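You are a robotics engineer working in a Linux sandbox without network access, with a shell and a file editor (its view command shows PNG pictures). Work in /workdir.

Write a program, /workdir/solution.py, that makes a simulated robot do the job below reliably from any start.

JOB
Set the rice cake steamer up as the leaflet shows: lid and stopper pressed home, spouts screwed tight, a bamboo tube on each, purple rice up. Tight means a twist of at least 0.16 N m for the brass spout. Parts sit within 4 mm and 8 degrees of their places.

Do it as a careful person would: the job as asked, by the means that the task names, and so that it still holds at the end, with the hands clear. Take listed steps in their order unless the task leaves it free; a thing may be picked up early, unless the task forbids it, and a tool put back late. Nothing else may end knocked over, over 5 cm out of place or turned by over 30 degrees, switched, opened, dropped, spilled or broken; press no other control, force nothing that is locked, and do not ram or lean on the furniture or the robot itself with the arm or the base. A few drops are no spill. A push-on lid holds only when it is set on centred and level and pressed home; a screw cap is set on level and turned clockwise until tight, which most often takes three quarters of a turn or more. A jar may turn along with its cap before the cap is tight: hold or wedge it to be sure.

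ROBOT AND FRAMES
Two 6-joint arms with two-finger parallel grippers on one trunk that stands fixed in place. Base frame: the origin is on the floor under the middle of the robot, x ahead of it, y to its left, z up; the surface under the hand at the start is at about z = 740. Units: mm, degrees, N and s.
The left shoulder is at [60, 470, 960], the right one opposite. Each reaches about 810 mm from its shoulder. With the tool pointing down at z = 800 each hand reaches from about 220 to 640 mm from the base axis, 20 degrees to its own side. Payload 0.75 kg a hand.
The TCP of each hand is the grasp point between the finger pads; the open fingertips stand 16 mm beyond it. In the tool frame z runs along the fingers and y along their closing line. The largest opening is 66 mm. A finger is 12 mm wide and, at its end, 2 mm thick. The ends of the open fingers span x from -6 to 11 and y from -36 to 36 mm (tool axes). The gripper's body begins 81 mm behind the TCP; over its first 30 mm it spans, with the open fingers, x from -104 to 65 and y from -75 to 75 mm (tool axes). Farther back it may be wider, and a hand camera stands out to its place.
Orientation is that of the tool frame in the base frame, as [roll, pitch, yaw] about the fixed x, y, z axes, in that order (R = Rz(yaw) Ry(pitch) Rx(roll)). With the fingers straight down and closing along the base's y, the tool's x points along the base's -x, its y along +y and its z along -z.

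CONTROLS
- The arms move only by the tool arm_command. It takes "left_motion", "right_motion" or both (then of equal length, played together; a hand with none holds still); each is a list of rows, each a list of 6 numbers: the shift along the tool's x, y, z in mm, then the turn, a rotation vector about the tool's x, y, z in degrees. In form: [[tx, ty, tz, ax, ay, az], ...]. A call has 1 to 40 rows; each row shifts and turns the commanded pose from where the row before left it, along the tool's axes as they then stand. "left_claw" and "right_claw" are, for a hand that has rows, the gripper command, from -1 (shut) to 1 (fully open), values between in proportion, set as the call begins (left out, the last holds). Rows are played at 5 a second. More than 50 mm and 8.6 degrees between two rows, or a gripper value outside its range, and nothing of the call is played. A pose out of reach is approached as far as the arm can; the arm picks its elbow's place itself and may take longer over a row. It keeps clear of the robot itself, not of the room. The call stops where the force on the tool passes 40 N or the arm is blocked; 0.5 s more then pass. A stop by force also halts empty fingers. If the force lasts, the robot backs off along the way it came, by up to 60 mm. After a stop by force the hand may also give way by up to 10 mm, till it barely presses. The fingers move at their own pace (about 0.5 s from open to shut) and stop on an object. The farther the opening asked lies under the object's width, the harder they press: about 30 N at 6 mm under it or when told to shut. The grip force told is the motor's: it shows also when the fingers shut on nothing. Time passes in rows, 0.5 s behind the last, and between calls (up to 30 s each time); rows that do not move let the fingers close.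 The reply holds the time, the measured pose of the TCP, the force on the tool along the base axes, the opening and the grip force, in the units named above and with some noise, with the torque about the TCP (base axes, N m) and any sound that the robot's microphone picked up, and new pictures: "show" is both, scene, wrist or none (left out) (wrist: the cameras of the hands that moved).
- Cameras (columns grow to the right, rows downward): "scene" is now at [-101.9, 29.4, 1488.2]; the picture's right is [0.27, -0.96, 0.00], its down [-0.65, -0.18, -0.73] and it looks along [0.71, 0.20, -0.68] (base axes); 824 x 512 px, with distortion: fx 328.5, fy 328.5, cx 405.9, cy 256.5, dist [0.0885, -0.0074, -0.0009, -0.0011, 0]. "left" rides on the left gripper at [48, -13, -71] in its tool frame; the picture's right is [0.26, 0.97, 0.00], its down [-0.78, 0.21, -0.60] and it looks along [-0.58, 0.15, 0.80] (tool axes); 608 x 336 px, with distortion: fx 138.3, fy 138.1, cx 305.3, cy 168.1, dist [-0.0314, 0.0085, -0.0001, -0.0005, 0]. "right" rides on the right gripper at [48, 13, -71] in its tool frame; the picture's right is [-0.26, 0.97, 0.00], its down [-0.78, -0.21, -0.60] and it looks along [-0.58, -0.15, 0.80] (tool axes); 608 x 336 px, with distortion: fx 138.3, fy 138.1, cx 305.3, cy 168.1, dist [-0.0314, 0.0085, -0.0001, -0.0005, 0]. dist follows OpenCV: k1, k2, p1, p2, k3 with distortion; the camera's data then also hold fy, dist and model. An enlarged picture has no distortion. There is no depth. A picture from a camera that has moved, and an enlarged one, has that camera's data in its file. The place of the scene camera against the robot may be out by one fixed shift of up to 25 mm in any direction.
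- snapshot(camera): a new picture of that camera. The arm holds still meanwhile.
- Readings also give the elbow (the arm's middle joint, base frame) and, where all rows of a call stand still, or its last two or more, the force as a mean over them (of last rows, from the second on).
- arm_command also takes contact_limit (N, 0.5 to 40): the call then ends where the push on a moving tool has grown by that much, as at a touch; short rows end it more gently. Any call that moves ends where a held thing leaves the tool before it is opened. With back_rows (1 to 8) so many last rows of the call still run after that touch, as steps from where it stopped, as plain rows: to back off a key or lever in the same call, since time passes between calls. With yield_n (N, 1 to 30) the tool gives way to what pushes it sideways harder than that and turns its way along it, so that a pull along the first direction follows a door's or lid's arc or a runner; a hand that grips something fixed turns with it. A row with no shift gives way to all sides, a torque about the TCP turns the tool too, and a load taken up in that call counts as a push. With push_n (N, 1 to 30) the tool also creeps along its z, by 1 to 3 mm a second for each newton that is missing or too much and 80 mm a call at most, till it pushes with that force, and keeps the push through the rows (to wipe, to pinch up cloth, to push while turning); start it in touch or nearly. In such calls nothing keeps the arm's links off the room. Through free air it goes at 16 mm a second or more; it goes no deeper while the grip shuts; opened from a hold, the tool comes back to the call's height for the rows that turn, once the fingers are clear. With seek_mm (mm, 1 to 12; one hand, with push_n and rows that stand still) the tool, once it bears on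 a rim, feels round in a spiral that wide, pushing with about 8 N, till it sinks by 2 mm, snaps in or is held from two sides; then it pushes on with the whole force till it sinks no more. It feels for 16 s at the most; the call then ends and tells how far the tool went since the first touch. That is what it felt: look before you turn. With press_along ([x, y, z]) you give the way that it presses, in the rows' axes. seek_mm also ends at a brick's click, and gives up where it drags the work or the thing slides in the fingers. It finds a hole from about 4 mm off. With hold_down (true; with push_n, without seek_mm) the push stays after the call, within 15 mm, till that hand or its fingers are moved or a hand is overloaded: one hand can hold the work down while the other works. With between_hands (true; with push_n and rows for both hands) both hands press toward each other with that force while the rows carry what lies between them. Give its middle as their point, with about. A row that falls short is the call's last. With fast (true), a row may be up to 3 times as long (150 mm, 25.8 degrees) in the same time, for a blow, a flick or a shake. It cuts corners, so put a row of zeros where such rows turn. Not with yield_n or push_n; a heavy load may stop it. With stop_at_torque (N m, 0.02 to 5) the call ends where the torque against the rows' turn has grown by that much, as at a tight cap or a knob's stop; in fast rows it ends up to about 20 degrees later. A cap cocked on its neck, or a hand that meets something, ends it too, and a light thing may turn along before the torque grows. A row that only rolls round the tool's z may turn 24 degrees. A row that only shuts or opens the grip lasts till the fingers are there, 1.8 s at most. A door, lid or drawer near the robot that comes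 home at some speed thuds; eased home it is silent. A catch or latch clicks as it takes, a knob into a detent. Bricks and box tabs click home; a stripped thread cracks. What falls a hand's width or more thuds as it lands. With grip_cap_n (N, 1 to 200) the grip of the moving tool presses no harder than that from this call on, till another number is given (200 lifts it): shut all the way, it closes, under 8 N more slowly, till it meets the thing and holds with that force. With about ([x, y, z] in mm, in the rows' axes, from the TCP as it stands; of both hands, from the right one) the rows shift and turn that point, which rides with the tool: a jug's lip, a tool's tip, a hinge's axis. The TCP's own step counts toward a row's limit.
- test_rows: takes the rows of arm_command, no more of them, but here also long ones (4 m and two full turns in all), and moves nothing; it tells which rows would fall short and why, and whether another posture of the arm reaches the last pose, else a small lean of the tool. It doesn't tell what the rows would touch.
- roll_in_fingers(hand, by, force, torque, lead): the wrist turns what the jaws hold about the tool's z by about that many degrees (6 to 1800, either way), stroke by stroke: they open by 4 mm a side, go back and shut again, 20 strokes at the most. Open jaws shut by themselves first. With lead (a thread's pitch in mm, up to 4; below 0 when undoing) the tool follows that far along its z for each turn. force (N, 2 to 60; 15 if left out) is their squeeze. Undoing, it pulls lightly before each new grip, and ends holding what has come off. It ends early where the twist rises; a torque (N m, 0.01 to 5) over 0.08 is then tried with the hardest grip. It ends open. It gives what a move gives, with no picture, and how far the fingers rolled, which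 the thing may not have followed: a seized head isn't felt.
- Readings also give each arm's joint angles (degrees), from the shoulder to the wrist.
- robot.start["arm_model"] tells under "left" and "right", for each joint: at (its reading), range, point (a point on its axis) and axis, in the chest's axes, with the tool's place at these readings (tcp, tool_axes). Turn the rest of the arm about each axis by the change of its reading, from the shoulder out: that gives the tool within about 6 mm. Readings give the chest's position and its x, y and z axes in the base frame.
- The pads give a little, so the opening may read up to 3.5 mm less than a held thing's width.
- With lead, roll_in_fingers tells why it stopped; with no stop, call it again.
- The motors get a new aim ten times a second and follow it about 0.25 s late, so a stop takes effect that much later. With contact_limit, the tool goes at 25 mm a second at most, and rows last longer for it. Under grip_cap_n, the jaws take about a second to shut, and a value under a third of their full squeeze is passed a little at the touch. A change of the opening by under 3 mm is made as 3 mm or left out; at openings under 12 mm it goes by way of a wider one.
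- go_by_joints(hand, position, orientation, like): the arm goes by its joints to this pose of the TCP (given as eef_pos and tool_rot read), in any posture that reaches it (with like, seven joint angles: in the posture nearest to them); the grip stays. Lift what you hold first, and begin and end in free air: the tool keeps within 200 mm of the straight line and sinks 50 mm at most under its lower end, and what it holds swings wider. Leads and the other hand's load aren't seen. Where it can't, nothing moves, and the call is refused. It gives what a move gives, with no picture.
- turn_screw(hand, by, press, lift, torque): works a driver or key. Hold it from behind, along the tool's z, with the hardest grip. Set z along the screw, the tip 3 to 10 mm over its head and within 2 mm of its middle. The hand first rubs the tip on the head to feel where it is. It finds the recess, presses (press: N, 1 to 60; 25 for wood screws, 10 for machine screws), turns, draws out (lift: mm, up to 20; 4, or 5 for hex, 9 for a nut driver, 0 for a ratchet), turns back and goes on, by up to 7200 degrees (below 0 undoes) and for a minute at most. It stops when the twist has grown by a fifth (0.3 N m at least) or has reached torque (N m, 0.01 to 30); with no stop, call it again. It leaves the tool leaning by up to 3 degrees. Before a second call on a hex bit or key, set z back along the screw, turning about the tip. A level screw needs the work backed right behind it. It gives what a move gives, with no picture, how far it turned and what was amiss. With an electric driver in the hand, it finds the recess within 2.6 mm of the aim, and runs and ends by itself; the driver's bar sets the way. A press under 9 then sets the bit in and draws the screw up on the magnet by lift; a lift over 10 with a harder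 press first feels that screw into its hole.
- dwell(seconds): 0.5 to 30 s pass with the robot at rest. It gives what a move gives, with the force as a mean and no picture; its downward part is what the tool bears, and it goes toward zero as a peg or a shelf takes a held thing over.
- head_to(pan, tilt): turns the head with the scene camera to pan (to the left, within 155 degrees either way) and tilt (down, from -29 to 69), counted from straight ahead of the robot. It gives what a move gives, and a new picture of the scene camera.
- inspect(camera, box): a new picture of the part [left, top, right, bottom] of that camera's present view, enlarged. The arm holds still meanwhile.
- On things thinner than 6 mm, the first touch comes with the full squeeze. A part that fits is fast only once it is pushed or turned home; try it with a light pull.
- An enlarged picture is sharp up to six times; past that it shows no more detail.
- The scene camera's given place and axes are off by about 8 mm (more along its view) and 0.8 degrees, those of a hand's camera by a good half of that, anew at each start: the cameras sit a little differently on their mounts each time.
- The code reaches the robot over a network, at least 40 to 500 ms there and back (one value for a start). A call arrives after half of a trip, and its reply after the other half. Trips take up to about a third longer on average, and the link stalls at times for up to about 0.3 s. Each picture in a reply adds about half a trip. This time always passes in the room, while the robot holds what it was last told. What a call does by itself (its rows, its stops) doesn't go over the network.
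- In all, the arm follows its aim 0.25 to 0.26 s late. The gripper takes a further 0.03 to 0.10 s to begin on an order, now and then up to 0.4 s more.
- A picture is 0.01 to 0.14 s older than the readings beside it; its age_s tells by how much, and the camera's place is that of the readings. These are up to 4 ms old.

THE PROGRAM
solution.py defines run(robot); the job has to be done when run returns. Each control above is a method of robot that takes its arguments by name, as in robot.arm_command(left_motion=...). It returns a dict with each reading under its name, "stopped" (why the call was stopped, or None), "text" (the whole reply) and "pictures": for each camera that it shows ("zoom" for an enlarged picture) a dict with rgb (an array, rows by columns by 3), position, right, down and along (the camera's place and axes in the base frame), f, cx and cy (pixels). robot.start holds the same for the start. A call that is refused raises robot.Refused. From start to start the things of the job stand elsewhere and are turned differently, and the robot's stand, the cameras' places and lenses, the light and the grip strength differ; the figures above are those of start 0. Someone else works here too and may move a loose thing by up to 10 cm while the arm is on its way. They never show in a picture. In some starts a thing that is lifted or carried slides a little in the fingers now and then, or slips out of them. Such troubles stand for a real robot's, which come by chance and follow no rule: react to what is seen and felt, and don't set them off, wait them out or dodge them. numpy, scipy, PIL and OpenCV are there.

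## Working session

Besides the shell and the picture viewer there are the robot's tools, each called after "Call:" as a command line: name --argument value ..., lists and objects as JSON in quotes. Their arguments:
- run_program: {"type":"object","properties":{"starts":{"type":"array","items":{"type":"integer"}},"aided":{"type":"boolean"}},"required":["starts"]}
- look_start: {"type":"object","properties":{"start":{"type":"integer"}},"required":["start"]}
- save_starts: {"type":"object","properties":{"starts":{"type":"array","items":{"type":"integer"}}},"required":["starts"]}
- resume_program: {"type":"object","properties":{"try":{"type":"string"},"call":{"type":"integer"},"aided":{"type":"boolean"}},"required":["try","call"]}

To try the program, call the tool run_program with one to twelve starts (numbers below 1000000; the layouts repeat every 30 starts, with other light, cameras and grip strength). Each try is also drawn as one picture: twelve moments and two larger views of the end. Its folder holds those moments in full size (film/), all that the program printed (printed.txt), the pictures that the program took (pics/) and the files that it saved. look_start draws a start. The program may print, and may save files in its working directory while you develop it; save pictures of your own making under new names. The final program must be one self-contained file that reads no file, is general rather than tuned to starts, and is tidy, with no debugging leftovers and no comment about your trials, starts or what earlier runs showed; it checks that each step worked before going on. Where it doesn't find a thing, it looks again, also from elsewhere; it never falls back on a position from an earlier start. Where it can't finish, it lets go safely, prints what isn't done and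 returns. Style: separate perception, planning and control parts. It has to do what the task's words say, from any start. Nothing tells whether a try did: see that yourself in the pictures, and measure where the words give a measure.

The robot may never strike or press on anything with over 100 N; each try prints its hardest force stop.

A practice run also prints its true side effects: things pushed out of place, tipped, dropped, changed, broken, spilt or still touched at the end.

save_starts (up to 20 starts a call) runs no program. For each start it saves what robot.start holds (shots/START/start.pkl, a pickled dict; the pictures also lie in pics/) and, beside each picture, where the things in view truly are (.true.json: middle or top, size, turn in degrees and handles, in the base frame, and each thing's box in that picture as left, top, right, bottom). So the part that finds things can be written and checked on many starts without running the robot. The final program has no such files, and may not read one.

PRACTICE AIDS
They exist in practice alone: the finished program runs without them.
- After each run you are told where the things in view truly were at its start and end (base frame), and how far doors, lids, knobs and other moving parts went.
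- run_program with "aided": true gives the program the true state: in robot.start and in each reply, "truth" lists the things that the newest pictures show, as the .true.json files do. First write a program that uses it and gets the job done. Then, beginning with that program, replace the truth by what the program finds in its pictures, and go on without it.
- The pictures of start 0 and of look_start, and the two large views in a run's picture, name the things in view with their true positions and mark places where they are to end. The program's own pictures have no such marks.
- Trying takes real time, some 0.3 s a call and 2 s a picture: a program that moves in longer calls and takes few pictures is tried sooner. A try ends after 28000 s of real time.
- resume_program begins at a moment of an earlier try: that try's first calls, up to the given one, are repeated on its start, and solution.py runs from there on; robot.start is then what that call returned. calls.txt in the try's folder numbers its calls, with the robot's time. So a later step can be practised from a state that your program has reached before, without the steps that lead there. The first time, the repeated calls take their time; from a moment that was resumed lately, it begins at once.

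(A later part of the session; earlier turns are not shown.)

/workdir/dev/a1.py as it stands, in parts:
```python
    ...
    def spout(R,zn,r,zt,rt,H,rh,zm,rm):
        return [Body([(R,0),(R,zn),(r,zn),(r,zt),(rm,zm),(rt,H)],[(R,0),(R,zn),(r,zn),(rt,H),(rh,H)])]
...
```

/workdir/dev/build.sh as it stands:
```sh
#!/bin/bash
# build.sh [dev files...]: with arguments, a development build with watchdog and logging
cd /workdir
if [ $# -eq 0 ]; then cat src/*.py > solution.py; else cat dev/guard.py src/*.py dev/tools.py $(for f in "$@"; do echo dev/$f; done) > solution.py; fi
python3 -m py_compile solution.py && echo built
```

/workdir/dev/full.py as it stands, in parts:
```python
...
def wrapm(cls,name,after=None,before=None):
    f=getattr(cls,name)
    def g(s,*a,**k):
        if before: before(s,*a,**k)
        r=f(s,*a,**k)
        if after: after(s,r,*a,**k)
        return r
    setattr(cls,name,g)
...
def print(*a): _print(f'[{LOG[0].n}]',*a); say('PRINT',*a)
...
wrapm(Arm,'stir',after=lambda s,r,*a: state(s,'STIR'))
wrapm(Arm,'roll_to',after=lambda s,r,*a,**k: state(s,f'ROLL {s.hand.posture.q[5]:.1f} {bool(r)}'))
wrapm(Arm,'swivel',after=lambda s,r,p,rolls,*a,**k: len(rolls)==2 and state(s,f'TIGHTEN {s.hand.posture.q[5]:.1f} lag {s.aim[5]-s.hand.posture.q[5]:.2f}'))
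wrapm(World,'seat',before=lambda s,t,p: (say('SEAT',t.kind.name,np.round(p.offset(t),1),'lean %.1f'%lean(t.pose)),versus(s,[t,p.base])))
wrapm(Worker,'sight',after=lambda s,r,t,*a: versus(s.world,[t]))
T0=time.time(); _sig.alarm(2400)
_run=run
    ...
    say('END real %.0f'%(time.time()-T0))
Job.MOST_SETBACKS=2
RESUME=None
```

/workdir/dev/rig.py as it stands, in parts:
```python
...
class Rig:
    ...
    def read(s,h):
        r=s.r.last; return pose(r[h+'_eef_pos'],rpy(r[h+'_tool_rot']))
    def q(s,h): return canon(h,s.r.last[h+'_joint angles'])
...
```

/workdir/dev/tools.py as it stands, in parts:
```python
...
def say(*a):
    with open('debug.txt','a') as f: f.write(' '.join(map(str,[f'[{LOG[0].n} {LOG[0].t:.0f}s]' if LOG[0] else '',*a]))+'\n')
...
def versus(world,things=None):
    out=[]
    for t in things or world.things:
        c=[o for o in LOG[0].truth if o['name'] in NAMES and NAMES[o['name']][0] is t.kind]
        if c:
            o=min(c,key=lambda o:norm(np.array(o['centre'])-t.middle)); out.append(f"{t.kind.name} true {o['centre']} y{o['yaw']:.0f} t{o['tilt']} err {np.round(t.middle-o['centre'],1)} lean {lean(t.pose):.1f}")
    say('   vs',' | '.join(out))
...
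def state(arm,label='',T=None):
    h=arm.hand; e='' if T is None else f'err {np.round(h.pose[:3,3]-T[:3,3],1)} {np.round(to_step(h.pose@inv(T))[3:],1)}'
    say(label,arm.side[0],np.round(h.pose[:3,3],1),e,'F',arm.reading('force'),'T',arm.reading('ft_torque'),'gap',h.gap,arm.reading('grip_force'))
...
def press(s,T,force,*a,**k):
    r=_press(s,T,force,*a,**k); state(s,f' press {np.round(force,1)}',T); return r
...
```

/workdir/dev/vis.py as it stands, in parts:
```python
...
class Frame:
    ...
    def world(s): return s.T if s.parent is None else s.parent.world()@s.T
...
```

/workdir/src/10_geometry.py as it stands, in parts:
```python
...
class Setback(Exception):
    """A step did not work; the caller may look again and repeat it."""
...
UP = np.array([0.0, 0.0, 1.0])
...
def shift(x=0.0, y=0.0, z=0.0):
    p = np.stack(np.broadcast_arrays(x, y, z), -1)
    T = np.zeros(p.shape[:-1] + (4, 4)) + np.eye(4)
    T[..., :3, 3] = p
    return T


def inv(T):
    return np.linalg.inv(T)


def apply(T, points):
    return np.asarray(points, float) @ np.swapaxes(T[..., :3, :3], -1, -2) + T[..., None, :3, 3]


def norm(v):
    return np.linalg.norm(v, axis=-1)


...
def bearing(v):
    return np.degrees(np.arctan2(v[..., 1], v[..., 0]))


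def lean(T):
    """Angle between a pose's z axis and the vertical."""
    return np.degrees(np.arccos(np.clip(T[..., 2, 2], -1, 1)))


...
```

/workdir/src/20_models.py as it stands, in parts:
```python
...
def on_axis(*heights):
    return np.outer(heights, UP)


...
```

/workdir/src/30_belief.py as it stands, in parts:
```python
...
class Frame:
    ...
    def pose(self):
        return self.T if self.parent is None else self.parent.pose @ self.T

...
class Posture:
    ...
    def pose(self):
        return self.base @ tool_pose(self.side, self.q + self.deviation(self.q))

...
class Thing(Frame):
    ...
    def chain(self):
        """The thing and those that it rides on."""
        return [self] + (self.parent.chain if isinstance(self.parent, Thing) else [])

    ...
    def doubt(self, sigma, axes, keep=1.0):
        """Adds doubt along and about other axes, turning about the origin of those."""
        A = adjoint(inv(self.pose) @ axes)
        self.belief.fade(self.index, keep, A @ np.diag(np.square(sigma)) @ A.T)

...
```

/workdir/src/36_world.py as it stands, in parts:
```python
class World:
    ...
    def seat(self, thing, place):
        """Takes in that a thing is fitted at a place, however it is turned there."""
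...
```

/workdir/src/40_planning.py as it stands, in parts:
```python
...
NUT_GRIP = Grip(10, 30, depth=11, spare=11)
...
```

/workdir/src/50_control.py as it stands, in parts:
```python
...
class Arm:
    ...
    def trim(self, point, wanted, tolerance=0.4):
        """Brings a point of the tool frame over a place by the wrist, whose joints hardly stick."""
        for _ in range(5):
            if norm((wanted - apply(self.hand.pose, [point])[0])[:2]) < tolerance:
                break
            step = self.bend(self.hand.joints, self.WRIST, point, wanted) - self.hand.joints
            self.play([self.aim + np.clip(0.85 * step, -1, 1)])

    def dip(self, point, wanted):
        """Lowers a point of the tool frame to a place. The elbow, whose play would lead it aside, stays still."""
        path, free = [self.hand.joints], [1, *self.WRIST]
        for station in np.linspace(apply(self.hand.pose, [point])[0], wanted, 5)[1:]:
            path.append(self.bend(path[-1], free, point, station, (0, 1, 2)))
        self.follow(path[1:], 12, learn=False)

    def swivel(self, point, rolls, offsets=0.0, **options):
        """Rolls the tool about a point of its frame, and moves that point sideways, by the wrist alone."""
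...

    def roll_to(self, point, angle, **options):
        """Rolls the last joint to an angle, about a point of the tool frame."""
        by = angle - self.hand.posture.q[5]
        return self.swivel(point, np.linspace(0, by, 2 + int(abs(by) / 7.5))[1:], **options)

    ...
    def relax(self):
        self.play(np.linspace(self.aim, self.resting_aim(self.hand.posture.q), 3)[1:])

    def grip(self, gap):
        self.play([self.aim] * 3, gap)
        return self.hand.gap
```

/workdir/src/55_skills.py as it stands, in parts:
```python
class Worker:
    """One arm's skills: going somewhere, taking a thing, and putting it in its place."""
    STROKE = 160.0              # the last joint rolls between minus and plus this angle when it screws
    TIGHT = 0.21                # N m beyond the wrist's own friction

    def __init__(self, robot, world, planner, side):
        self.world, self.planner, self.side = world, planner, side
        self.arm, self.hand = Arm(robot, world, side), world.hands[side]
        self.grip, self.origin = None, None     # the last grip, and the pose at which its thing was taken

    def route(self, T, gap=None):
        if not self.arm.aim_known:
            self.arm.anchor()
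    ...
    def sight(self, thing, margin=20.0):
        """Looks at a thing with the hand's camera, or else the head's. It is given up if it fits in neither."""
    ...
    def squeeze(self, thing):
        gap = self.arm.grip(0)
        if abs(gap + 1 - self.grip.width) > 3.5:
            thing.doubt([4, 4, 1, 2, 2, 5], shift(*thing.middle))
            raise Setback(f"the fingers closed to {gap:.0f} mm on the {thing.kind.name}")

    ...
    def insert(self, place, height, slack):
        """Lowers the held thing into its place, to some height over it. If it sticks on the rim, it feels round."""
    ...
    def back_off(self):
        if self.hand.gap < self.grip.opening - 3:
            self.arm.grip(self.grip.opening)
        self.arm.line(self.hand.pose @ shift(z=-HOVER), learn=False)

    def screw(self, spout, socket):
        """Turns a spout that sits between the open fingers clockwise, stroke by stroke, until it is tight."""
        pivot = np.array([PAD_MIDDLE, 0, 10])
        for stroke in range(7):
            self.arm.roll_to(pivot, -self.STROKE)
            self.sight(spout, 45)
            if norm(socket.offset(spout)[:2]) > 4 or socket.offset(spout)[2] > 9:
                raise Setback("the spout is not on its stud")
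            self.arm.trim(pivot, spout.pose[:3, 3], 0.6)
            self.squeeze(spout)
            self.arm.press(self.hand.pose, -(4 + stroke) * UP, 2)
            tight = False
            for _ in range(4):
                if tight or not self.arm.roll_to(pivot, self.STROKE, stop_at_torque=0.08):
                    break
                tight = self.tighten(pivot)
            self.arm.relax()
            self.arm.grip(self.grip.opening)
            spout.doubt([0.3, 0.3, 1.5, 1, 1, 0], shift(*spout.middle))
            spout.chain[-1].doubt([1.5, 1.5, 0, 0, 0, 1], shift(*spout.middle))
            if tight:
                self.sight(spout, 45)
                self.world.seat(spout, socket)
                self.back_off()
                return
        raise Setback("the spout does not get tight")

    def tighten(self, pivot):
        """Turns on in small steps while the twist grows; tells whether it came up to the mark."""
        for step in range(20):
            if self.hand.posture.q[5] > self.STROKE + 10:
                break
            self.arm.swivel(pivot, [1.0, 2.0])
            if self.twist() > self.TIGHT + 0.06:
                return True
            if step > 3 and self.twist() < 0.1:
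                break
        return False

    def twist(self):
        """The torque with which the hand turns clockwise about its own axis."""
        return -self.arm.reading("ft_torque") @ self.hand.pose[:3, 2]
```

```bash
cd /workdir; d=$(ls -d runs/* | tail -1); grep -v -e ' match ' -e CHECKPOINT $d/debug.txt | cut -c1-190 | tail -92
```

```text
[94 216s]  follow l [372.2  83.3 920.5] err [-0.4  0.1 -0.1] [ 0.  -0.1 -0.1] F [-0.7  2.5 -0.9] T [-0.04  0.    0.02] gap 41.8 0.0
[95 216s]    vs spout true [369.0, 87.0, 869.0] y148 t0 err [ 1.4 -1.4  0.3] lean 0.2
[96 220s]  follow l [373.1  83.  895.1] err [ 0.9 -0.1 -0.2] [-0.  0. -0.] F [ 2.3 -1.9  0.3] T [0.04 0.02 0.  ] gap 41.8 0.1
[97 220s]    vs spout true [369.0, 87.0, 869.0] y148 t0 err [ 1.3 -1.4  0.2] lean 0.1
[98 224s]  follow l [372.1  82.6 871. ] err [ 0.1 -0.5  0.8] [-0.1 -0.   0.1] F [ 0.6 -1.5  0.6] T [0.05 0.02 0.03] gap 41.8 0.1
[99 225s] TOOK gap 28.9
[100 228s]  follow l [371.7  83.3 906.8] err [-0.6  1.  -4.1] [ 0.4  0.4 -0.2] F [-0.3  0.7 -2.2] T [-0.06 -0.07 -0.03] gap 28.6 33.2
[101 228s] HOLD [ 3.8  0.1 12.8] axis [-0.03 -0.   -1.  ]
[101 228s]    vs spout true [368.0, 88.0, 904.0] y152 t2 err [ 1.7 -1.7  0.1] lean 1.9
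[102 230s]  follow l [388.4  85.8 916.4] err [ 1.6  1.8 -0.1] [0.1 0.1 0.3] F [-0.2 -0.8 -0.1] T [ 0.05  0.05 -0.01] gap 28.6 33.2
[103 230s]    vs lid true [418.0, 91.0, 857.0] y155 t0 err [ 2.5 -2.1 -0.4] lean 0.3
[104 235s]  follow l [478.1  92.3 907.5] err [0.3 0.7 3.3] [-0.2 -0.1  0.1] F [ 1.5 -1.2 -0.5] T [0.07 0.05 0.01] gap 28.6 33.5
[105 235s] HOLD [ 3.8  0.1 12.8] axis [-0.03 -0.   -1.  ]
[105 235s]    vs spout true [474.0, 96.0, 902.0] y163 t1 err [ 1.7 -1.2  2.6] lean 0.3
[106 235s]    vs lid true [418.0, 91.0, 857.0] y155 t0 err [ 2.7 -2.1 -0.3] lean 0.3
[107 239s]  follow l [477.3  92.7 888. ] err [-0.7  1.   0.4] [0.  0.2 0.1] F [-2.3  2.1 -0.7] T [0.05 0.03 0.01] gap 28.6 33.2
[114 245s] BROUGHT [ 0.5 -0.1 17.8] lean 0.6 q [-43.  46.  51.  -0.  81.   2.]
[115 248s]  follow l [477.9  92.  877.1] err [-0.2  0.5  0.3] [-0.2 -0.   0.1] F [-3.   2.7 -7.1] T [-0.12 -0.16  0.02] gap 28.6 33.1
[115 248s] LOWERED to 5 [-0.2  0.4  5.3] F [-3.   2.7 -7.1]
[115 248s] INSERTED [-0.2  0.4  5.3]
[117 255s] ROLL -159.9 False l [475.2  96.3 876.6]  F [-2.7  2.4 -0.5] T [-0.04 -0.07 -0.01] gap 40.5 0.2
[118 255s]    vs spout true [472.0, 96.0, 874.0] y163 t0 err [ 2.9 -1.  -0.5] lean 1.5
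[119 259s]  follow l [473.5  98.  874. ] err [-0.4  0.5 -0.6] [0.  0.2 0.1] F [-2.6  2.9 -0.8] T [-0.05 -0.04 -0.01] gap 40.5 0.1
[120 260s] GRIPAT [ 0.4  -0.08 -0.44]
[122 263s]  press [-0. -0. -4.] l [474.6  97.2 873.9] err [-0.1  0.1 -0.2] [-0.1 -0.   0. ] F [-1.6  1.1  8.8] T [-0.16 -0.02  0.02] gap 28.6 33.6
[124 274s] ROLL 159.6 False l [472.8  95.7 872.6]  F [ 4.  -2.8 12.6] T [0.12 0.01 0.03] gap 28.6 32.5
[128 287s] ROLL -160.1 False l [475.1  96.7 872.9]  F [ 2.1 -2.1 -0.1] T [ 0.04  0.06 -0.01] gap 40.8 0.1
[129 287s]    vs spout true [473.0, 96.0, 873.0] y-157 t0 err [ 2.  -0.9 -1. ] lean 1.6
[134 293s] GRIPAT [ 0.93 -1.01 -1.12]
[136 296s]  press [-0. -0. -4.] l [474.7  96.1 871.7] err [-0.1  0.1 -0.1] [-0.1 -0.   0. ] F [-0.1  0.2  5.7] T [-0.16 -0.09  0.02] gap 28.9 33.2
[138 306s] ROLL 159.6 False l [474.1  95.2 869.8]  F [ 1.9 -2.3  9. ] T [-0.04  0.    0.06] gap 28.9 32.6
[142 319s] ROLL -159.9 False l [476.   96.6 869.2]  F [-1.1  1.6 -0.9] T [ 0.04 -0.03 -0.04] gap 40.8 0.2
[143 319s]    vs spout true [473.0, 96.0, 871.0] y-116 t0 err [ 2.1 -0.8 -0.3] lean 1.8
[144 322s]  follow l [474.5  97.3 870.5] err [ 0.3 -0.2 -1.2] [ 0.1  0.1 -0.1] F [ 2.9 -3.3  0.5] T [ 0.02  0.05 -0.01] gap 40.8 0.1
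[145 324s]  follow l [474.5  97.5 871.7] err [ 0.3 -0.  -0. ] [-0. -0. -0.] F [ 1.3 -1.6  0.2] T [ 0.05  0.05 -0.01] gap 40.8 0.0
[145 324s] GRIPAT [ 0.3  -0.03 -0.04]
[147 327s]  press [-0. -0. -4.] l [474.4  97.4 871.6] err [ 0.2  0.  -0.2] [-0.1 -0.   0. ] F [0.2 0.3 8.8] T [-0.13 -0.1   0.01] gap 28.9 33.3
[149 338s] ROLL 159.7 False l [472.7  96.1 869.6]  F [-0.3 -0.2  3.6] T [ 0.05 -0.2   0.03] gap 28.9 33.3
[153 351s] ROLL -159.6 False l [474.3  97.7 869.2]  F [-2.7  1.8 -1.2] T [-0.03 -0.08 -0.05] gap 40.8 0.1
[154 351s]    vs spout true [473.0, 96.0, 870.0] y-76 t0 err [ 2.2 -0.9 -0.5] lean 1.8
[155 354s]  follow l [474.4  97.3 871.4] err [ 0.  -0.2  0.8] [ 0.1  0.1 -0. ] F [-4.2  2.3 -1.1] T [-0.05 -0.09 -0.03] gap 40.8 0.1
[155 354s] GRIPAT [-0.02 -0.19  0.78]
[157 357s]  press [-0. -0. -4.] l [474.4  97.1 871.5] err [-0.1  0.1 -0.1] [-0.   0.1  0. ] F [-1.7  2.   7.1] T [-0.18 -0.05  0.01] gap 28.9 32.6
[158 363s]    reply: stopped in row 17 (left hand): the torque grew by the amount asked; the commanded pose is now the measured one
[158 363s] ROLL -43.6 True l [478.4  95.1 870.8]  F [-1.8  2.5 -0.2] T [-0.07 -0.14 -0.13] gap 28.6 33.4
[159 365s]  press [ -0.  -0. -12.] l [478.6  95.2 870.5] err [ 0.2  0.1 -0.3] [-0.1  0.   0.2] F [ 5.5 -4.4 19.3] T [-0.01  0.15 -0.04] gap 28.6 33.3
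[160 366s] TIGHTEN -43.2 lag 1.66 l [478.7  95.2 870.4]  F [ 6.7 -5.2 19.6] T [0.03 0.12 0.08] gap 28.6 32.9
[161 368s] TIGHTEN -41.2 lag 1.63 l [478.5  95.  870.3]  F [ 3.9 -3.1 14.4] T [-0.04  0.02  0.19] gap 28.6 32.8
[162 369s] TIGHTEN -39.4 lag 1.82 l [478.5  94.9 870.1]  F [ 1.8 -0.2 14.9] T [-0.13 -0.02  0.16] gap 28.6 33.2
[163 369s]    vs spout true [473.0, 96.0, 869.0] y167 t0 err [ 2.2 -0.9  0.5] lean 1.8 | lid true [418.0, 91.0, 857.0] y156 t0 err [ 2.3 -1.8 -0.3] lean 0.2
[164 371s] TIGHTEN -37.3 lag 1.75 l [478.2  94.7 869.7]  F [ 5.5 -3.7 19.1] T [0.   0.17 0.15] gap 28.6 32.8
[165 372s] TIGHTEN -35.1 lag 1.52 l [478.1  94.7 869.4]  F [ 7.  -6.5 18.8] T [0.07 0.07 0.15] gap 28.6 32.9
[166 373s] TIGHTEN -33.4 lag 1.83 l [478.   94.6 869.3]  F [ 2.9 -3.7 14.4] T [-0.1   0.07  0.18] gap 28.6 32.9
[167 373s]    vs spout true [473.0, 96.0, 869.0] y164 t0 err [ 2.2 -0.9  0.5] lean 1.8 | lid true [418.0, 91.0, 857.0] y156 t0 err [ 2.3 -1.8 -0.3] lean 0.2
[168 375s] TIGHTEN -31.6 lag 2.08 l [478.2  94.4 869.1]  F [ 0.5 -1.  14.3] T [-0.13 -0.05  0.24] gap 28.6 32.9
[169 376s] TIGHTEN -29.5 lag 1.99 l [478.1  94.4 868.6]  F [ 5.2 -5.8 18.3] T [0.07 0.13 0.25] gap 28.6 32.9
[170 378s] TIGHTEN -27.6 lag 2.10 l [478.1  94.3 868.6]  F [ 5.7 -6.6 17.6] T [0.05 0.15 0.24] gap 28.6 33.0
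[171 378s]    vs spout true [473.0, 96.0, 869.0] y160 t0 err [ 2.2 -0.9  0.5] lean 1.8 | lid true [418.0, 91.0, 857.0] y156 t0 err [ 2.3 -1.8 -0.3] lean 0.2
[172 380s] TIGHTEN -25.3 lag 1.79 l [478.   94.2 868.2]  F [ 7.3 -6.  18.3] T [-0.01  0.1   0.27] gap 28.6 32.7
[173 381s] TIGHTEN -23.5 lag 1.93 l [477.9  94.2 867.9]  F [ 3.  -4.2 15.1] T [-0.02  0.1   0.29] gap 28.6 32.4
[174 382s] TIGHTEN -21.9 lag 2.32 l [477.9  94.1 867.9]  F [ 5.8 -5.8 18.7] T [0.01 0.12 0.29] gap 28.6 33.3
[175 382s]    vs spout true [473.0, 96.0, 869.0] y157 t0 err [ 2.2 -0.9  0.5] lean 1.8 | lid true [418.0, 91.0, 857.0] y156 t0 err [ 2.3 -1.8 -0.3] lean 0.2
[176 384s] TIGHTEN -19.8 lag 2.21 l [477.9  94.1 867.8]  F [ 4.1 -5.4 17.9] T [0.08 0.11 0.31] gap 28.6 33.1
[177 386s] TIGHTEN -17.7 lag 2.15 l [477.8  93.9 867.7]  F [ 4.4 -5.4 17.3] T [0.03 0.09 0.29] gap 28.6 33.1
[178 387s] TIGHTEN -15.7 lag 2.15 l [477.8  93.9 867.7]  F [ 6.3 -6.1 17.7] T [0.1  0.1  0.32] gap 28.6 32.9
[179 387s]    vs spout true [473.0, 96.0, 869.0] y152 t0 err [ 2.2 -0.9  0.5] lean 1.8 | lid true [418.0, 91.0, 857.0] y156 t0 err [ 2.3 -1.8 -0.3] lean 0.2
[180 389s] TIGHTEN -13.9 lag 2.39 l [477.7  93.9 867.7]  F [ 6.2 -6.2 17.7] T [0.05 0.08 0.32] gap 28.6 33.0
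[181 390s] TIGHTEN -12.0 lag 2.46 l [477.4  93.8 867.8]  F [ 5.  -5.5 17.4] T [0.05 0.07 0.41] gap 28.6 32.7
[182 392s] TIGHTEN -9.5 lag 1.97 l [477.3  93.9 867. ]  F [ 5.2 -5.8 17.8] T [0.08 0.07 0.22] gap 28.2 32.7
[183 392s]    vs spout true [473.0, 96.0, 869.0] y149 t0 err [ 2.2 -0.9  0.5] lean 1.8 | lid true [418.0, 91.0, 857.0] y156 t0 err [ 2.3 -1.8 -0.3] lean 0.2
[184 393s] TIGHTEN -7.7 lag 2.19 l [477.1  94.1 866.2]  F [ 4.9 -4.7 15.2] T [ 0.06 -0.05  0.27] gap 27.9 33.0
[185 395s] TIGHTEN -6.8 lag 3.30 l [477.   94.1 866.1]  F [ 2.6 -4.1 12.9] T [-0.05 -0.07  0.57] gap 27.9 32.6
[186 396s] TIGHTEN -4.1 lag 2.52 l [476.6  94.1 865.5]  F [ 2.4 -4.2 14.3] T [ 0.01 -0.11  0.4 ] gap 28.2 33.5
[187 396s]    vs spout true [473.0, 96.0, 869.0] y148 t0 err [ 2.2 -0.9  0.5] lean 1.8 | lid true [418.0, 91.0, 857.0] y155 t0 err [ 2.3 -1.8 -0.3] lean 0.2
[188 398s] TIGHTEN -2.2 lag 2.68 l [476.3  94.3 865.5]  F [ 0.4 -1.4 11.9] T [ 0.03 -0.24  0.44] gap 28.6 32.8
[189 399s] TIGHTEN -0.3 lag 2.72 l [475.9  94.4 865.4]  F [ 0.8 -1.5 14.6] T [ 0.06 -0.18  0.45] gap 28.6 32.9
[190 401s] TIGHTEN 1.7 lag 2.78 l [475.7  94.7 865.4]  F [-1.4  0.7 13.7] T [ 0.01 -0.24  0.4 ] gap 28.6 33.1
[191 401s]    vs spout true [473.0, 96.0, 869.0] y148 t0 err [ 2.2 -0.9  0.5] lean 1.8 | lid true [418.0, 91.0, 857.0] y155 t0 err [ 2.3 -1.8 -0.3] lean 0.2
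[192 402s] TIGHTEN 4.2 lag 2.21 l [475.4  94.9 865.5]  F [-1.   0.  14.1] T [ 0.18 -0.28  0.37] gap 28.6 33.2
[193 404s] TIGHTEN 6.3 lag 2.14 l [475.4  94.9 865.3]  F [ 2.2 -3.1 18. ] T [0.18 0.   0.33] gap 28.6 32.9
[194 405s] TIGHTEN 8.3 lag 2.14 l [475.2  95.1 865.3]  F [ 0.9 -2.9 18.1] T [ 0.22 -0.04  0.33] gap 28.6 32.7
[195 405s]    vs spout true [473.0, 96.0, 869.0] y148 t0 err [ 2.2 -0.9  0.5] lean 1.8 | lid true [418.0, 91.0, 857.0] y155 t0 err [ 2.3 -1.8 -0.3] lean 0.2
[196 407s] TIGHTEN 11.3 lag 1.15 l [474.6  95.6 865.6]  F [-2.2  1.1 16. ] T [ 0.1  -0.23  0.1 ] gap 28.6 32.8
[197 408s] TIGHTEN 12.8 lag 1.70 l [474.5  95.9 865.6]  F [-0.5  0.9 18.5] T [ 0.11 -0.18  0.13] gap 28.2 33.1
[198 410s] TIGHTEN 15.1 lag 1.33 l [474.5  96.4 865.3]  F [-0.3 -0.2 18.1] T [ 0.26 -0.13  0.11] gap 27.9 32.7
[199 410s]    vs spout true [473.0, 95.0, 869.0] y147 t0 err [2.2 0.1 0.5] lean 1.8 | lid true [418.0, 91.0, 857.0] y154 t0 err [ 2.3 -1.8 -0.3] lean 0.2
[200 411s] TIGHTEN 16.6 lag 1.84 l [474.5  96.4 865.3]  F [-0.7 -0.5 19.5] T [ 0.38 -0.19  0.23] gap 27.9 33.3
[201 413s] TIGHTEN 18.3 lag 2.16 l [474.4  96.4 865.3]  F [-0.1  0.3 19.7] T [ 0.45 -0.16  0.27] gap 27.9 32.9
[202 414s] TIGHTEN 20.5 lag 1.94 l [474.3  96.5 865.3]  F [ 0.2 -1.7 18.8] T [ 0.41 -0.16  0.24] gap 27.5 33.1
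[203 414s]    vs spout true [473.0, 94.0, 869.0] y146 t0 err [2.2 1.1 0.5] lean 1.8 | lid true [418.0, 91.0, 857.0] y153 t0 err [ 2.3 -1.8 -0.3] lean 0.2
[204 416s] TIGHTEN 21.9 lag 2.57 l [474.3  96.3 865.3]  F [-1.  -1.5 19.6] T [ 0.54 -0.19  0.37] gap 27.5 33.0
[205 417s] TIGHTEN 24.1 lag 2.35 l [474.3  96.2 865.3]  F [-0.8 -0.7 19.6] T [ 0.44 -0.21  0.36] gap 27.5 32.9
```

```bash
cd /workdir; cat > dev/lg.py <<'E'
import pickle,sys,numpy as np
np.set_printoptions(precision=2,suppress=True,linewidth=220)
def load(d):
    L=[]
    with open(d+'/log.pkl','rb') as f:
        for _ in range(20000):
            try: L.append(pickle.load(f))
            except EOFError: break
    return L
if __name__=='__main__':
    L=load(sys.argv[1]); base=int(sys.argv[5]) if len(sys.argv)>5 else 0
    side=sys.argv[4]
    for i in range(int(sys.argv[2]),int(sys.argv[3])+1):
        n,kw,d=L[i-base]
        if side+'_eef_pos' not in d: print(i,n); continue
        rows=np.array(kw.get(side+'_motion',[[0]*6]))
        print(i,n,len(rows),rows.sum(0),'q',np.array(d[side+'_joint angles']),np.array(d[side+'_eef_pos']),np.array(d[side+'_tool_rot']),d[side+'_finger_gap'],d['t'])
E
python3 dev/lg.py runs/022_start47 126 136 left 91;  python3 dev/lg.py runs/022_start47 107 115 left 91
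```

```text
126 arm_command 2 [  5.53   0.89 -17.22  -0.7    2.18  -0.52] q [  44.4   47.4    0.    52.    -4.6   80.4 -159.7] [469.3  90.6 871.3] [-175.8   -1.7  -24.9] 28.6 275.6
127 arm_command 3 [ 0.  0.  0. -0.  0.  0.] q [  44.4   47.4    0.    52.    -4.4   80.3 -159.8] [469.2  90.1 871.3] [-176.    -1.7  -24.9] 40.8 277.0
128 arm_command 23 [   2.8     8.89   -0.01   -2.6     0.64 -170.89] q [44.4 47.4  0.  51.9 -4.9 78.8 10.9] [475.1  87.3 872. ] [175.6   2.9 145.5] 40.8 282.3
129 arm_command 22 [   2.05    6.95   -0.01   -2.01    0.45 -148.67] q [ 44.4  47.4   0.   51.9  -5.1  80.2 160. ] [471.9  91.5 871.6] [-175.1    1.3  -65.1] 40.8 287.3
130 snapshot
131 arm_command 1 [-1.09  0.34 -0.   -0.1  -0.31  0.  ] q [ 44.4  47.4   0.   52.   -5.1  80.2 160. ] [471.6  91.8 871.3] [-175.1    1.4  -65.1] 40.8 289.4
132 arm_command 1 [-0.75  0.22 -0.   -0.06 -0.22  0.  ] q [ 44.4  47.4   0.   52.4  -5.1  80.3 160. ] [469.9  93.3 869.3] [-175.3    1.9  -65.1] 40.8 290.3
133 arm_command 1 [ 1.   -0.52 -0.    0.15  0.29  0.01] q [ 44.4  47.4   0.   52.4  -5.1  80.6 160. ] [469.4  93.7 869.5] [-175.4    2.1  -65.1] 40.8 291.1
134 arm_command 1 [ 1.49 -0.77 -0.01  0.22  0.43  0.01] q [ 44.4  47.4   0.   52.2  -5.3  80.3 160.1] [470.9  93.3 870.5] [-175.1    1.8  -65. ] 40.8 291.9
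135 arm_command 1 [ 0.64  0.24 -0.   -0.07  0.18 -0.02] q [ 44.4  47.4   0.   52.2  -5.1  79.8 160.1] [471.8  91.5 870.6] [-175.1    1.2  -65.1] 40.8 292.7
136 arm_command 3 [ 0. -0.  0.  0.  0.  0.] q [ 44.4  47.4   0.   52.2  -5.   79.7 160.1] [471.7  91.  870.5] [-175.1    1.1  -65.1] 28.9 294.1
107 snapshot
108 arm_command 6 [ 0.51 -1.68 16.38 -0.05 -0.    0.02] q [44.4 46.1  0.  51.3 -4.8 80.1 -0.8] [474.1  87.  887.4] [175.2   2.4 134. ] 28.6 239.0
109 inspect
110 inspect
111 arm_command 1 [-0.67 -0.05 -0.    0.02 -0.19 -0.  ] q [44.4 46.1  0.  51.3 -4.8 80.  -0.8] [474.4  86.7 887.6] [175.2   2.5 134. ] 28.6 241.8
112 arm_command 1 [-0.31 -0.06 -0.    0.02 -0.09 -0.  ] q [44.4 46.1  0.  51.1 -4.8 80.  -0.8] [475.   86.4 888.6] [175.2   2.7 134. ] 28.6 242.8
113 arm_command 1 [ 0.24 -0.22 -0.    0.06  0.07 -0.01] q [44.4 46.2  0.  51.  -4.8 80.  -0.8] [475.1  86.3 888.7] [175.2   2.8 134. ] 28.6 243.6
114 arm_command 1 [ 0.37 -0.23 -0.    0.06  0.11 -0.01] q [44.4 46.2  0.  51.  -4.8 80.  -0.8] [475.1  86.3 888.7] [175.2   2.8 134. ] 28.6 244.4
115 arm_command 1 [ 0.37 -0.23 -0.    0.06  0.11 -0.01] q [44.4 46.2  0.  51.  -4.8 80.  -0.8] [475.   86.3 888.6] [175.2   2.8 134. ] 28.6 245.2
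```

```bash
cd /workdir; awk '/^\[160 /,/^\[197 /' runs/020_start47/debug.txt | grep -v CHECKPOINT | cut -c1-250; python3 - <<'E'
import sys; sys.path.insert(0,'dev')
from lg import *
L=load('runs/020_start47'); last={}
for i,(n,kw,d) in enumerate(L):
    if d.get('truth') and d.get('pictures'):
        for o in d['truth']:
            if o['name'] in('green tray','steamer boiler','steamer lid'):
                v=(o['centre'],o['yaw'])
                if last.get(o['name'])!=v: print(i,o['name'],v)
                last[o['name']]=v
E
```

```text
[160 354s]  follow l [473.5  93.1 912.6] err [-1.   1.6 -3.6] [0.3 0.3 0.3] F [-0.3  0.9 -0.9] T [-0.01 -0.02 -0.01] gap 41.5 0.0
[160 354s] STEP real 432 blu[450,382,747]l1 gre[427,-201,751]l1 boi[420,89,793]l0 lid[420,90,857]l0F lea[647,174,871]l1 tub[398,-181,819]l0 tub[493,-137,819]l0 tub[598,-207,815]l0 spo[329,-249,756]l101 spo[449,-306,755]l102 spo[476,94,869]l0F sto[530
[162 360s]  follow l [ 289.5  450.6 1059.4] err [-0.5  0.5 -0.8] [0.1 0.2 0.2] F [-0.9  0.2 -0.6] T [-0.01  0.02 -0.01] gap 41.5 0.1
[162 360s] TAKE right spout [ 328.74 -248.75  756.31] cost 4.0 pitch 102 roll 0 h 6 aux True
[163 378s]  follow r [ 337.5 -305.8  887. ] err [-2.6 -1.  -3.4] [-0.5  0.8  0.3] F [-0.1  0.6 -0.9] T [-0.04  0.04  0.  ] gap 39.8 0.2
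[164 378s]    match spout:0.78/141 d[-1.5  3.7 -0.6  1.7 -0.1  0.2] tube:0.74/89 d[-0.2  0.6  1.1 -0.1  0.3 -0.2]
[164 378s]    vs spout true [328.0, -243.0, 757.0] y11 t101 err [ 2.9 -5.2  0.2] lean 101.0
[165 382s]  follow r [ 315.3 -253.   816.3] err [-0.6 -1.7 -1.9] [-0.2  0.3 -0.1] F [ 0.4 -0.6 -1.4] T [ 0.1  -0.04 -0.02] gap 39.8 0.1
[166 382s]    match spout:0.71/187 d[ 0.3  1.2  0.3  0.9 -0.3  0.1]
[166 382s]    vs spout true [328.0, -243.0, 757.0] y11 t101 err [ 2.8 -5.2  0.2] lean 100.9
[167 386s]  follow r [ 319.1 -247.1  793.5] err [1.2 0.9 0.1] [-0.  -0.1 -0.1] F [1.8 0.7 0. ] T [0.   0.01 0.03] gap 39.8 0.0
[168 386s]    match spout:0.71/186 d[ 0.4  0.1  0.2  0.8 -0.1  0. ]
[168 386s]    vs spout true [328.0, -243.0, 757.0] y11 t101 err [ 2.8 -5.2  0.2] lean 100.9
[169 389s]  follow r [ 320.  -244.8  768.4] err [-0.3 -0.3 -0.3] [-0.1 -0.2  0.3] F [ 0.  -0.2  0. ] T [ 0.04 -0.03  0.01] gap 39.8 0.0
[170 390s] TOOK gap 28.9
[171 393s]  follow r [ 320.2 -246.6  806.6] err [-0.4 -1.2 -2.1] [-0.4  0.1  0. ] F [ 0.2  1.  -0.2] T [-0.02 -0.04  0.  ] gap 28.9 33.0
[172 393s]    match spout:0.72/174 d[ 0.2 -0.1  0.5 -0.4  0.4 -0. ]
[172 393s] HOLD [ 3.3 -0.   9.3] axis [-0.98  0.    0.22]
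[172 393s]    vs spout true [328.0, -246.0, 794.0] y22 t102 err [ 2.5 -4.1  0.7] lean 101.0
[173 398s]  follow r [ 501.7 -238.4  792.6] err [ 0.2 -0.2  1.6] [-0.  -0.1  0.1] F [-0.1 -0.6 -0.8] T [-0.01  0.05  0.  ] gap 28.9 33.0
[174 398s]    match spout:0.80/176 d[-0.1 -0.  -0.1 -0.4  1.2  0. ]
[174 398s] HOLD [ 3.4 -0.   9.3] axis [-0.97  0.    0.24]
[174 398s]    vs spout true [507.0, -241.0, 778.0] y2 t103 err [ 3.3 -3.8  2.3] lean 102.3
[175 400s]  follow r [ 502.  -239.1  774. ] err [ 0.7 -0.8 -0.1] [ 0.1 -0.3  0.1] F [ 1.5  1.5 -1.2] T [-0.04  0.05  0.03] gap 28.9 33.2
[175 400s] BROUGHT [ 0.8 -0.8  4.9] lean 101.1 q [28. 38. 91. -0. 41. 77.]
[176 403s]  follow r [ 502.2 -238.1  770.9] err [1.  0.3 2.9] [ 0.2 -0.3 -0.2] F [-2.   0.2  1.8] T [ 0.06 -0.12  0.01] gap 28.9 32.6
[176 403s] LOWERED to -1 [1.  0.3 1.9] F [-2.   0.2  1.8]
[178 406s]  follow r [ 494.  -242.7  816.9] err [-0.7 -0.2 -3.2] [-0.   0.4  0. ] F [ 2.   0.3 -0.9] T [-0.06  0.12  0.02] gap 39.8 0.0
[179 406s]    match spout:0.71/186 d[ 0.7 -6.3  0.5 -4.4 -0.6 -0.3]
[179 406s]    vs spout true [504.0, -244.0, 757.0] y-81 t102 err [ 4.3 -4.1  1.2] lean 100.8
[179 406s] TAKE right spout [ 508.25 -248.09  758.24] cost 5.4 pitch 80 roll 0 h 25 aux False
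[180 412s]  follow r [ 522.7 -274.9  814.2] err [0.4 0.5 2.7] [ 0.1 -0.5 -0.2] F [-0.7 -0.1  0. ] T [ 0.    0.1  -0.01] gap 34.7 0.1
[181 412s]    match spout:0.75/155 d[ 0.3 -0.8 -0.4 -1.3  0.2  0. ] spout:0.76/112 d[-2.1  1.6  2.2  1.5 -1.   0.2]
[181 412s]    vs spout true [504.0, -244.0, 757.0] y-81 t102 err [ 3.3 -3.3  1.3] lean 100.9
[182 416s]  follow r [ 516.9 -266.4  786.7] err [-1.2 -1.  -1.9] [-0.   0.2 -0. ] F [ 0.7  0.7 -0.8] T [ 0.01  0.06 -0.01] gap 34.7 0.0
[183 416s]    match spout:0.74/150 d[ 0.2 -0.7 -0.3 -0.6  0.   0. ] spout:0.71/80 d[-0.4  0.5  0.6 -0.  -0.1 -0. ]
[183 416s]    vs spout true [504.0, -244.0, 757.0] y-81 t102 err [ 3.2 -3.2  1.3] lean 101.0
[184 419s]  follow r [ 515.7 -255.9  765.7] err [1.3 0.2 0.2] [ 0.1 -0.3 -0.1] F [-0.8  1.  -0.3] T [-0.01 -0.01 -0.02] gap 34.7 0.1
[185 421s] TOOK gap 19.7
[186 423s]  follow r [ 514.6 -257.3  800.8] err [-1.  -1.3 -4.9] [-0.3  0.3  0.3] F [ 2.1  1.5 -0.5] T [-0.02  0.07  0.05] gap 19.7 32.7
[187 423s]    match spout:0.73/194 d[ 0.3 -0.7 -0.1 -1.3 -0.2 -0. ]
[187 423s] HOLD [ 3.9 -0.1 10.6] axis [-0.99  0.02 -0.17]
[187 423s]    vs spout true [504.0, -245.0, 792.0] y-72 t101 err [ 2.5 -3.   1.3] lean 100.8
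[188 432s]  follow r [ 361.    72.3 1001.3] err [ 0.6  0.3 -1.1] [-0.2  0.5 -0.1] F [ 0.5 -0.1 -0.9] T [-0.03  0.06  0.07] gap 19.7 32.6
[188 432s]    vs lid true [419.0, 91.0, 857.0] y154 t0 err [ 2.1 -2.4 -0.2] lean 0.3
[189 434s]  follow r [359.7  79.6 897.8] err [-0.5 -1.3 -3.3] [-0.4  0.2 -0.3] F [-0.8 -0.3 -0.9] T [ 0.01 -0.07  0.01] gap 19.7 33.1
[190 434s]    match spout:0.77/140 d[0.1 0.2 0.  0.1 0.1 0. ]
[190 434s] HOLD [ 3.9 -0.1 10.8] axis [-0.99  0.02 -0.17]
[190 434s]    vs spout true [368.0, 86.0, 888.0] y-161 t0 err [ 0.9 -2.6 -0.9] lean 0.4
[191 434s]    match lid:0.55/256 d[ 0.   0.4 -0.3  0.1  0.2  0.4] tube:0.72/25 d[ 1.1 -0.1 -0.   0.1 -0.2  0.1] tube:0.62/17 d[-0.3  0.6  0.8 -0.1  0.   0.1] spout:0.80/74 d[ 0.7  0.   0.1  0.  -0.5  0. ] stopper:0.47/22 d[ 3.   4.3 -3.5  1.   3.1  0
[191 434s]    vs lid true [419.0, 91.0, 857.0] y154 t0 err [ 1.9 -2.2 -0.2] lean 0.3
[192 439s]  follow r [360.3  80.3 883.6] err [ 0.6 -0.5 -0.6] [-0.   0.1 -0.4] F [-0.8 -1.4 -1.4] T [ 0.   -0.04 -0.04] gap 19.7 32.7
[192 439s] BROUGHT [ 0.6 -0.5  4.4] lean 0.2 q [  76.   49.   82. -108.   56.  133.]
[193 441s]  follow r [359.8  81.6 880.2] err [0.2 0.5 2. ] [ 0.  -0.  -0.1] F [-0.3 -1.8  0. ] T [ 0.   -0.02  0.  ] gap 19.7 33.1
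[193 441s] LOWERED to -1 [0.2 0.5 1. ] F [-0.3 -1.8  0. ]
[195 445s]  follow r [314.6  61.  883.5] err [ 0.  -1.  -5.1] [-0.2  0.3 -0.3] F [ 0.2  0.3 -0.3] T [-0.01  0.02 -0.08] gap 34.7 0.0
[196 445s]    match spout:0.66/132 d[-0.1  0.4 -0.8  1.2  0.1 -0. ] lid:0.59/265 d[-0.8  0.3  0.   0.2  0.1  0.2] spout:0.80/38 d[-0.1  1.7 -0.   0.2  0.1  0.2]
[196 445s]    vs spout true [369.0, 88.0, 869.0] y-160 t0 err [ 0.5 -2.7 -0.3] lean 0.2
[197 454s]  follow r [ 290.7 -449.5 1061.7] err [0.6 0.5 1.6] [-0.2  0.   0. ] F [ 1.7  0.3 -0.1] T [0.   0.09 0.02] gap 34.7 0.0
0 steamer boiler ([436.0, 77.0, 792.0], 160.0)
0 steamer lid ([403.0, 402.0, 764.0], -172.0)
0 green tray ([422.0, -196.0, 751.0], -97.0)
37 steamer lid ([402.0, 402.0, 800.0], -172.0)
39 steamer lid ([454.0, 167.0, 912.0], 166.0)
41 steamer lid ([434.0, 77.0, 887.0], 159.0)
44 steamer lid ([434.0, 77.0, 871.0], 160.0)
58 steamer boiler ([435.0, 78.0, 793.0], 160.0)
58 steamer lid ([435.0, 78.0, 857.0], 158.0)
69 steamer boiler ([418.0, 91.0, 793.0], 157.0)
69 steamer lid ([418.0, 91.0, 857.0], 155.0)
159 steamer boiler ([419.0, 91.0, 793.0], 157.0)
159 steamer lid ([419.0, 91.0, 857.0], 154.0)
231 steamer boiler ([418.0, 92.0, 793.0], 156.0)
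231 steamer lid ([418.0, 92.0, 857.0], 154.0)
243 steamer boiler ([417.0, 93.0, 793.0], 156.0)
243 steamer lid ([417.0, 93.0, 857.0], 154.0)
271 steamer boiler ([417.0, 93.0, 793.0], 155.0)
271 steamer lid ([417.0, 93.0, 857.0], 153.0)
369 steamer boiler ([417.0, 94.0, 793.0], 155.0)
369 steamer lid ([417.0, 94.0, 857.0], 152.0)
448 green tray ([418.0, -199.0, 751.0], -97.0)
```

```bash
cd /workdir; python3 - <<'E'
s=open('src/55_skills.py').read()
i=s.index('    def screw(self')
s=s[:i]+'''    def screw(self, spout, socket):
        """Turns a spout that sits between the open fingers clockwise, stroke by stroke, until it bears
        on its seat. It counts as tight only if a slow stroke with a fresh grip then meets the full twist."""
        bears, finals = False, list(self.FINAL_STROKES)
        for _ in range(12):
            if not bears:
                bears = self.stroke(spout, socket, np.linspace(-self.STROKE, self.STROKE, 44), 0.09, 4)
            elif not finals:
                break
            elif not self.stroke(spout, socket, np.arange(0, 36, 3) - self.STROKE, *finals.pop(0)):
                bears = False
            elif self.height_on_stud(spout, socket) > 3:
                self.stroke(spout, socket, np.linspace(self.STROKE, -self.STROKE, 44), 0.5, 0)
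                bears = False
            else:
                self.world.seat(spout, socket)
                self.back_off()
                return
        raise Setback("the spout does not get tight")

    def height_on_stud(self, spout, socket):
        self.sight(spout, 45)
        offset = socket.offset(spout)
        if norm(offset[:2]) > 4 or offset[2] > 9:
            raise Setback("the spout is not on its stud")
        return offset[2]

    def stroke(self, spout, socket, angles, torque, push):
        """Grips a spout by its nut, with the fingertips clear of the lid, and rolls the last joint
        through some angles while pressing down; tells whether the twist reached the given torque."""
        pivot = apply(inv(NUT_GRIP.tool), on_axis(NUT_GRIP.height))[0]
        self.arm.roll_to(pivot, angles[0])
        self.height_on_stud(spout, socket)
        nut = apply(spout.pose, on_axis(NUT_GRIP.height))[0]
        for _ in range(4):
            self.arm.trim(pivot, nut, 0.7)
            if -1.0 < (apply(self.hand.pose, [pivot])[0] - nut)[2] < 1.8:
                break
            self.arm.dip(pivot, nut + 0.4 * UP)
        self.squeeze(spout)
        self.arm.press(self.hand.pose, -push * UP, 2)
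        stopped = self.arm.swivel(pivot, angles[1:] - angles[0], stop_at_torque=torque)
        self.arm.relax()
        self.arm.grip(self.grip.opening)
        spout.doubt([0.3, 0.3, 1.5, 1, 1, 0], shift(*spout.middle))
        spout.chain[-1].doubt([1.5, 1.5, 0, 0, 0, 1], shift(*spout.middle))
        return "torque" in (stopped or "")
'''
s=s.replace('''    TIGHT = 0.21                # N m beyond the wrist's own friction
''','''    # Twist (N m; the job asks for 0.16) and the push (N) that keeps the boiler from turning along, try by try.
    FINAL_STROKES = ((0.22, 6), (0.2, 9), (0.18, 4))
''')
open('src/55_skills.py','w').write(s)
s=open('src/50_control.py').read()
s=s.replace('''    def roll_to(self, point, angle, **options):''','''    def roll_to(self, point, angle):''').replace('''        return self.swivel(point, np.linspace(0, by, 2 + int(abs(by) / 7.5))[1:], **options)''','''        self.swivel(point, np.linspace(0, by, 2 + int(abs(by) / 7.5))[1:])''')
open('src/50_control.py','w').write(s)
s=open('dev/full.py').read()
import re
s='\n'.join(l for l in s.split('\n') if not l.startswith("wrapm(Arm,'roll_to'") and not l.startswith("wrapm(Arm,'swivel'"))
s=s.replace("wrapm(World,'seat'","""wrapm(Arm,'swivel',after=lambda s,r,p,rolls,*a,**k: k and state(s,f'ROLL {s.hand.posture.q[5]:.1f} {k} {bool(r)}'))
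wrapm(Worker,'squeeze',before=lambda s,t: say('SQUEEZE',t.kind.name,np.round(apply(inv(s.hand.pose)@t.pose,on_axis(s.grip.height))[0],1)))
wrapm(World,'seat'""")
open('dev/full.py','w').write(s)
s=open('dev/tools.py').read()
s=s.replace("lean {lean(t.pose):.1f}\")","lean {lean(t.pose):.1f} y{bearing(t.pose[:3,0]):.0f}\")")
open('dev/tools.py','w').write(s)
E
sed -i 's/Job.MOST_SETBACKS=2/Job.MOST_SETBACKS=5/; s/_sig.alarm(2400)/_sig.alarm(3600)/' dev/full.py
dev/build.sh full.py
```

```text
built
```

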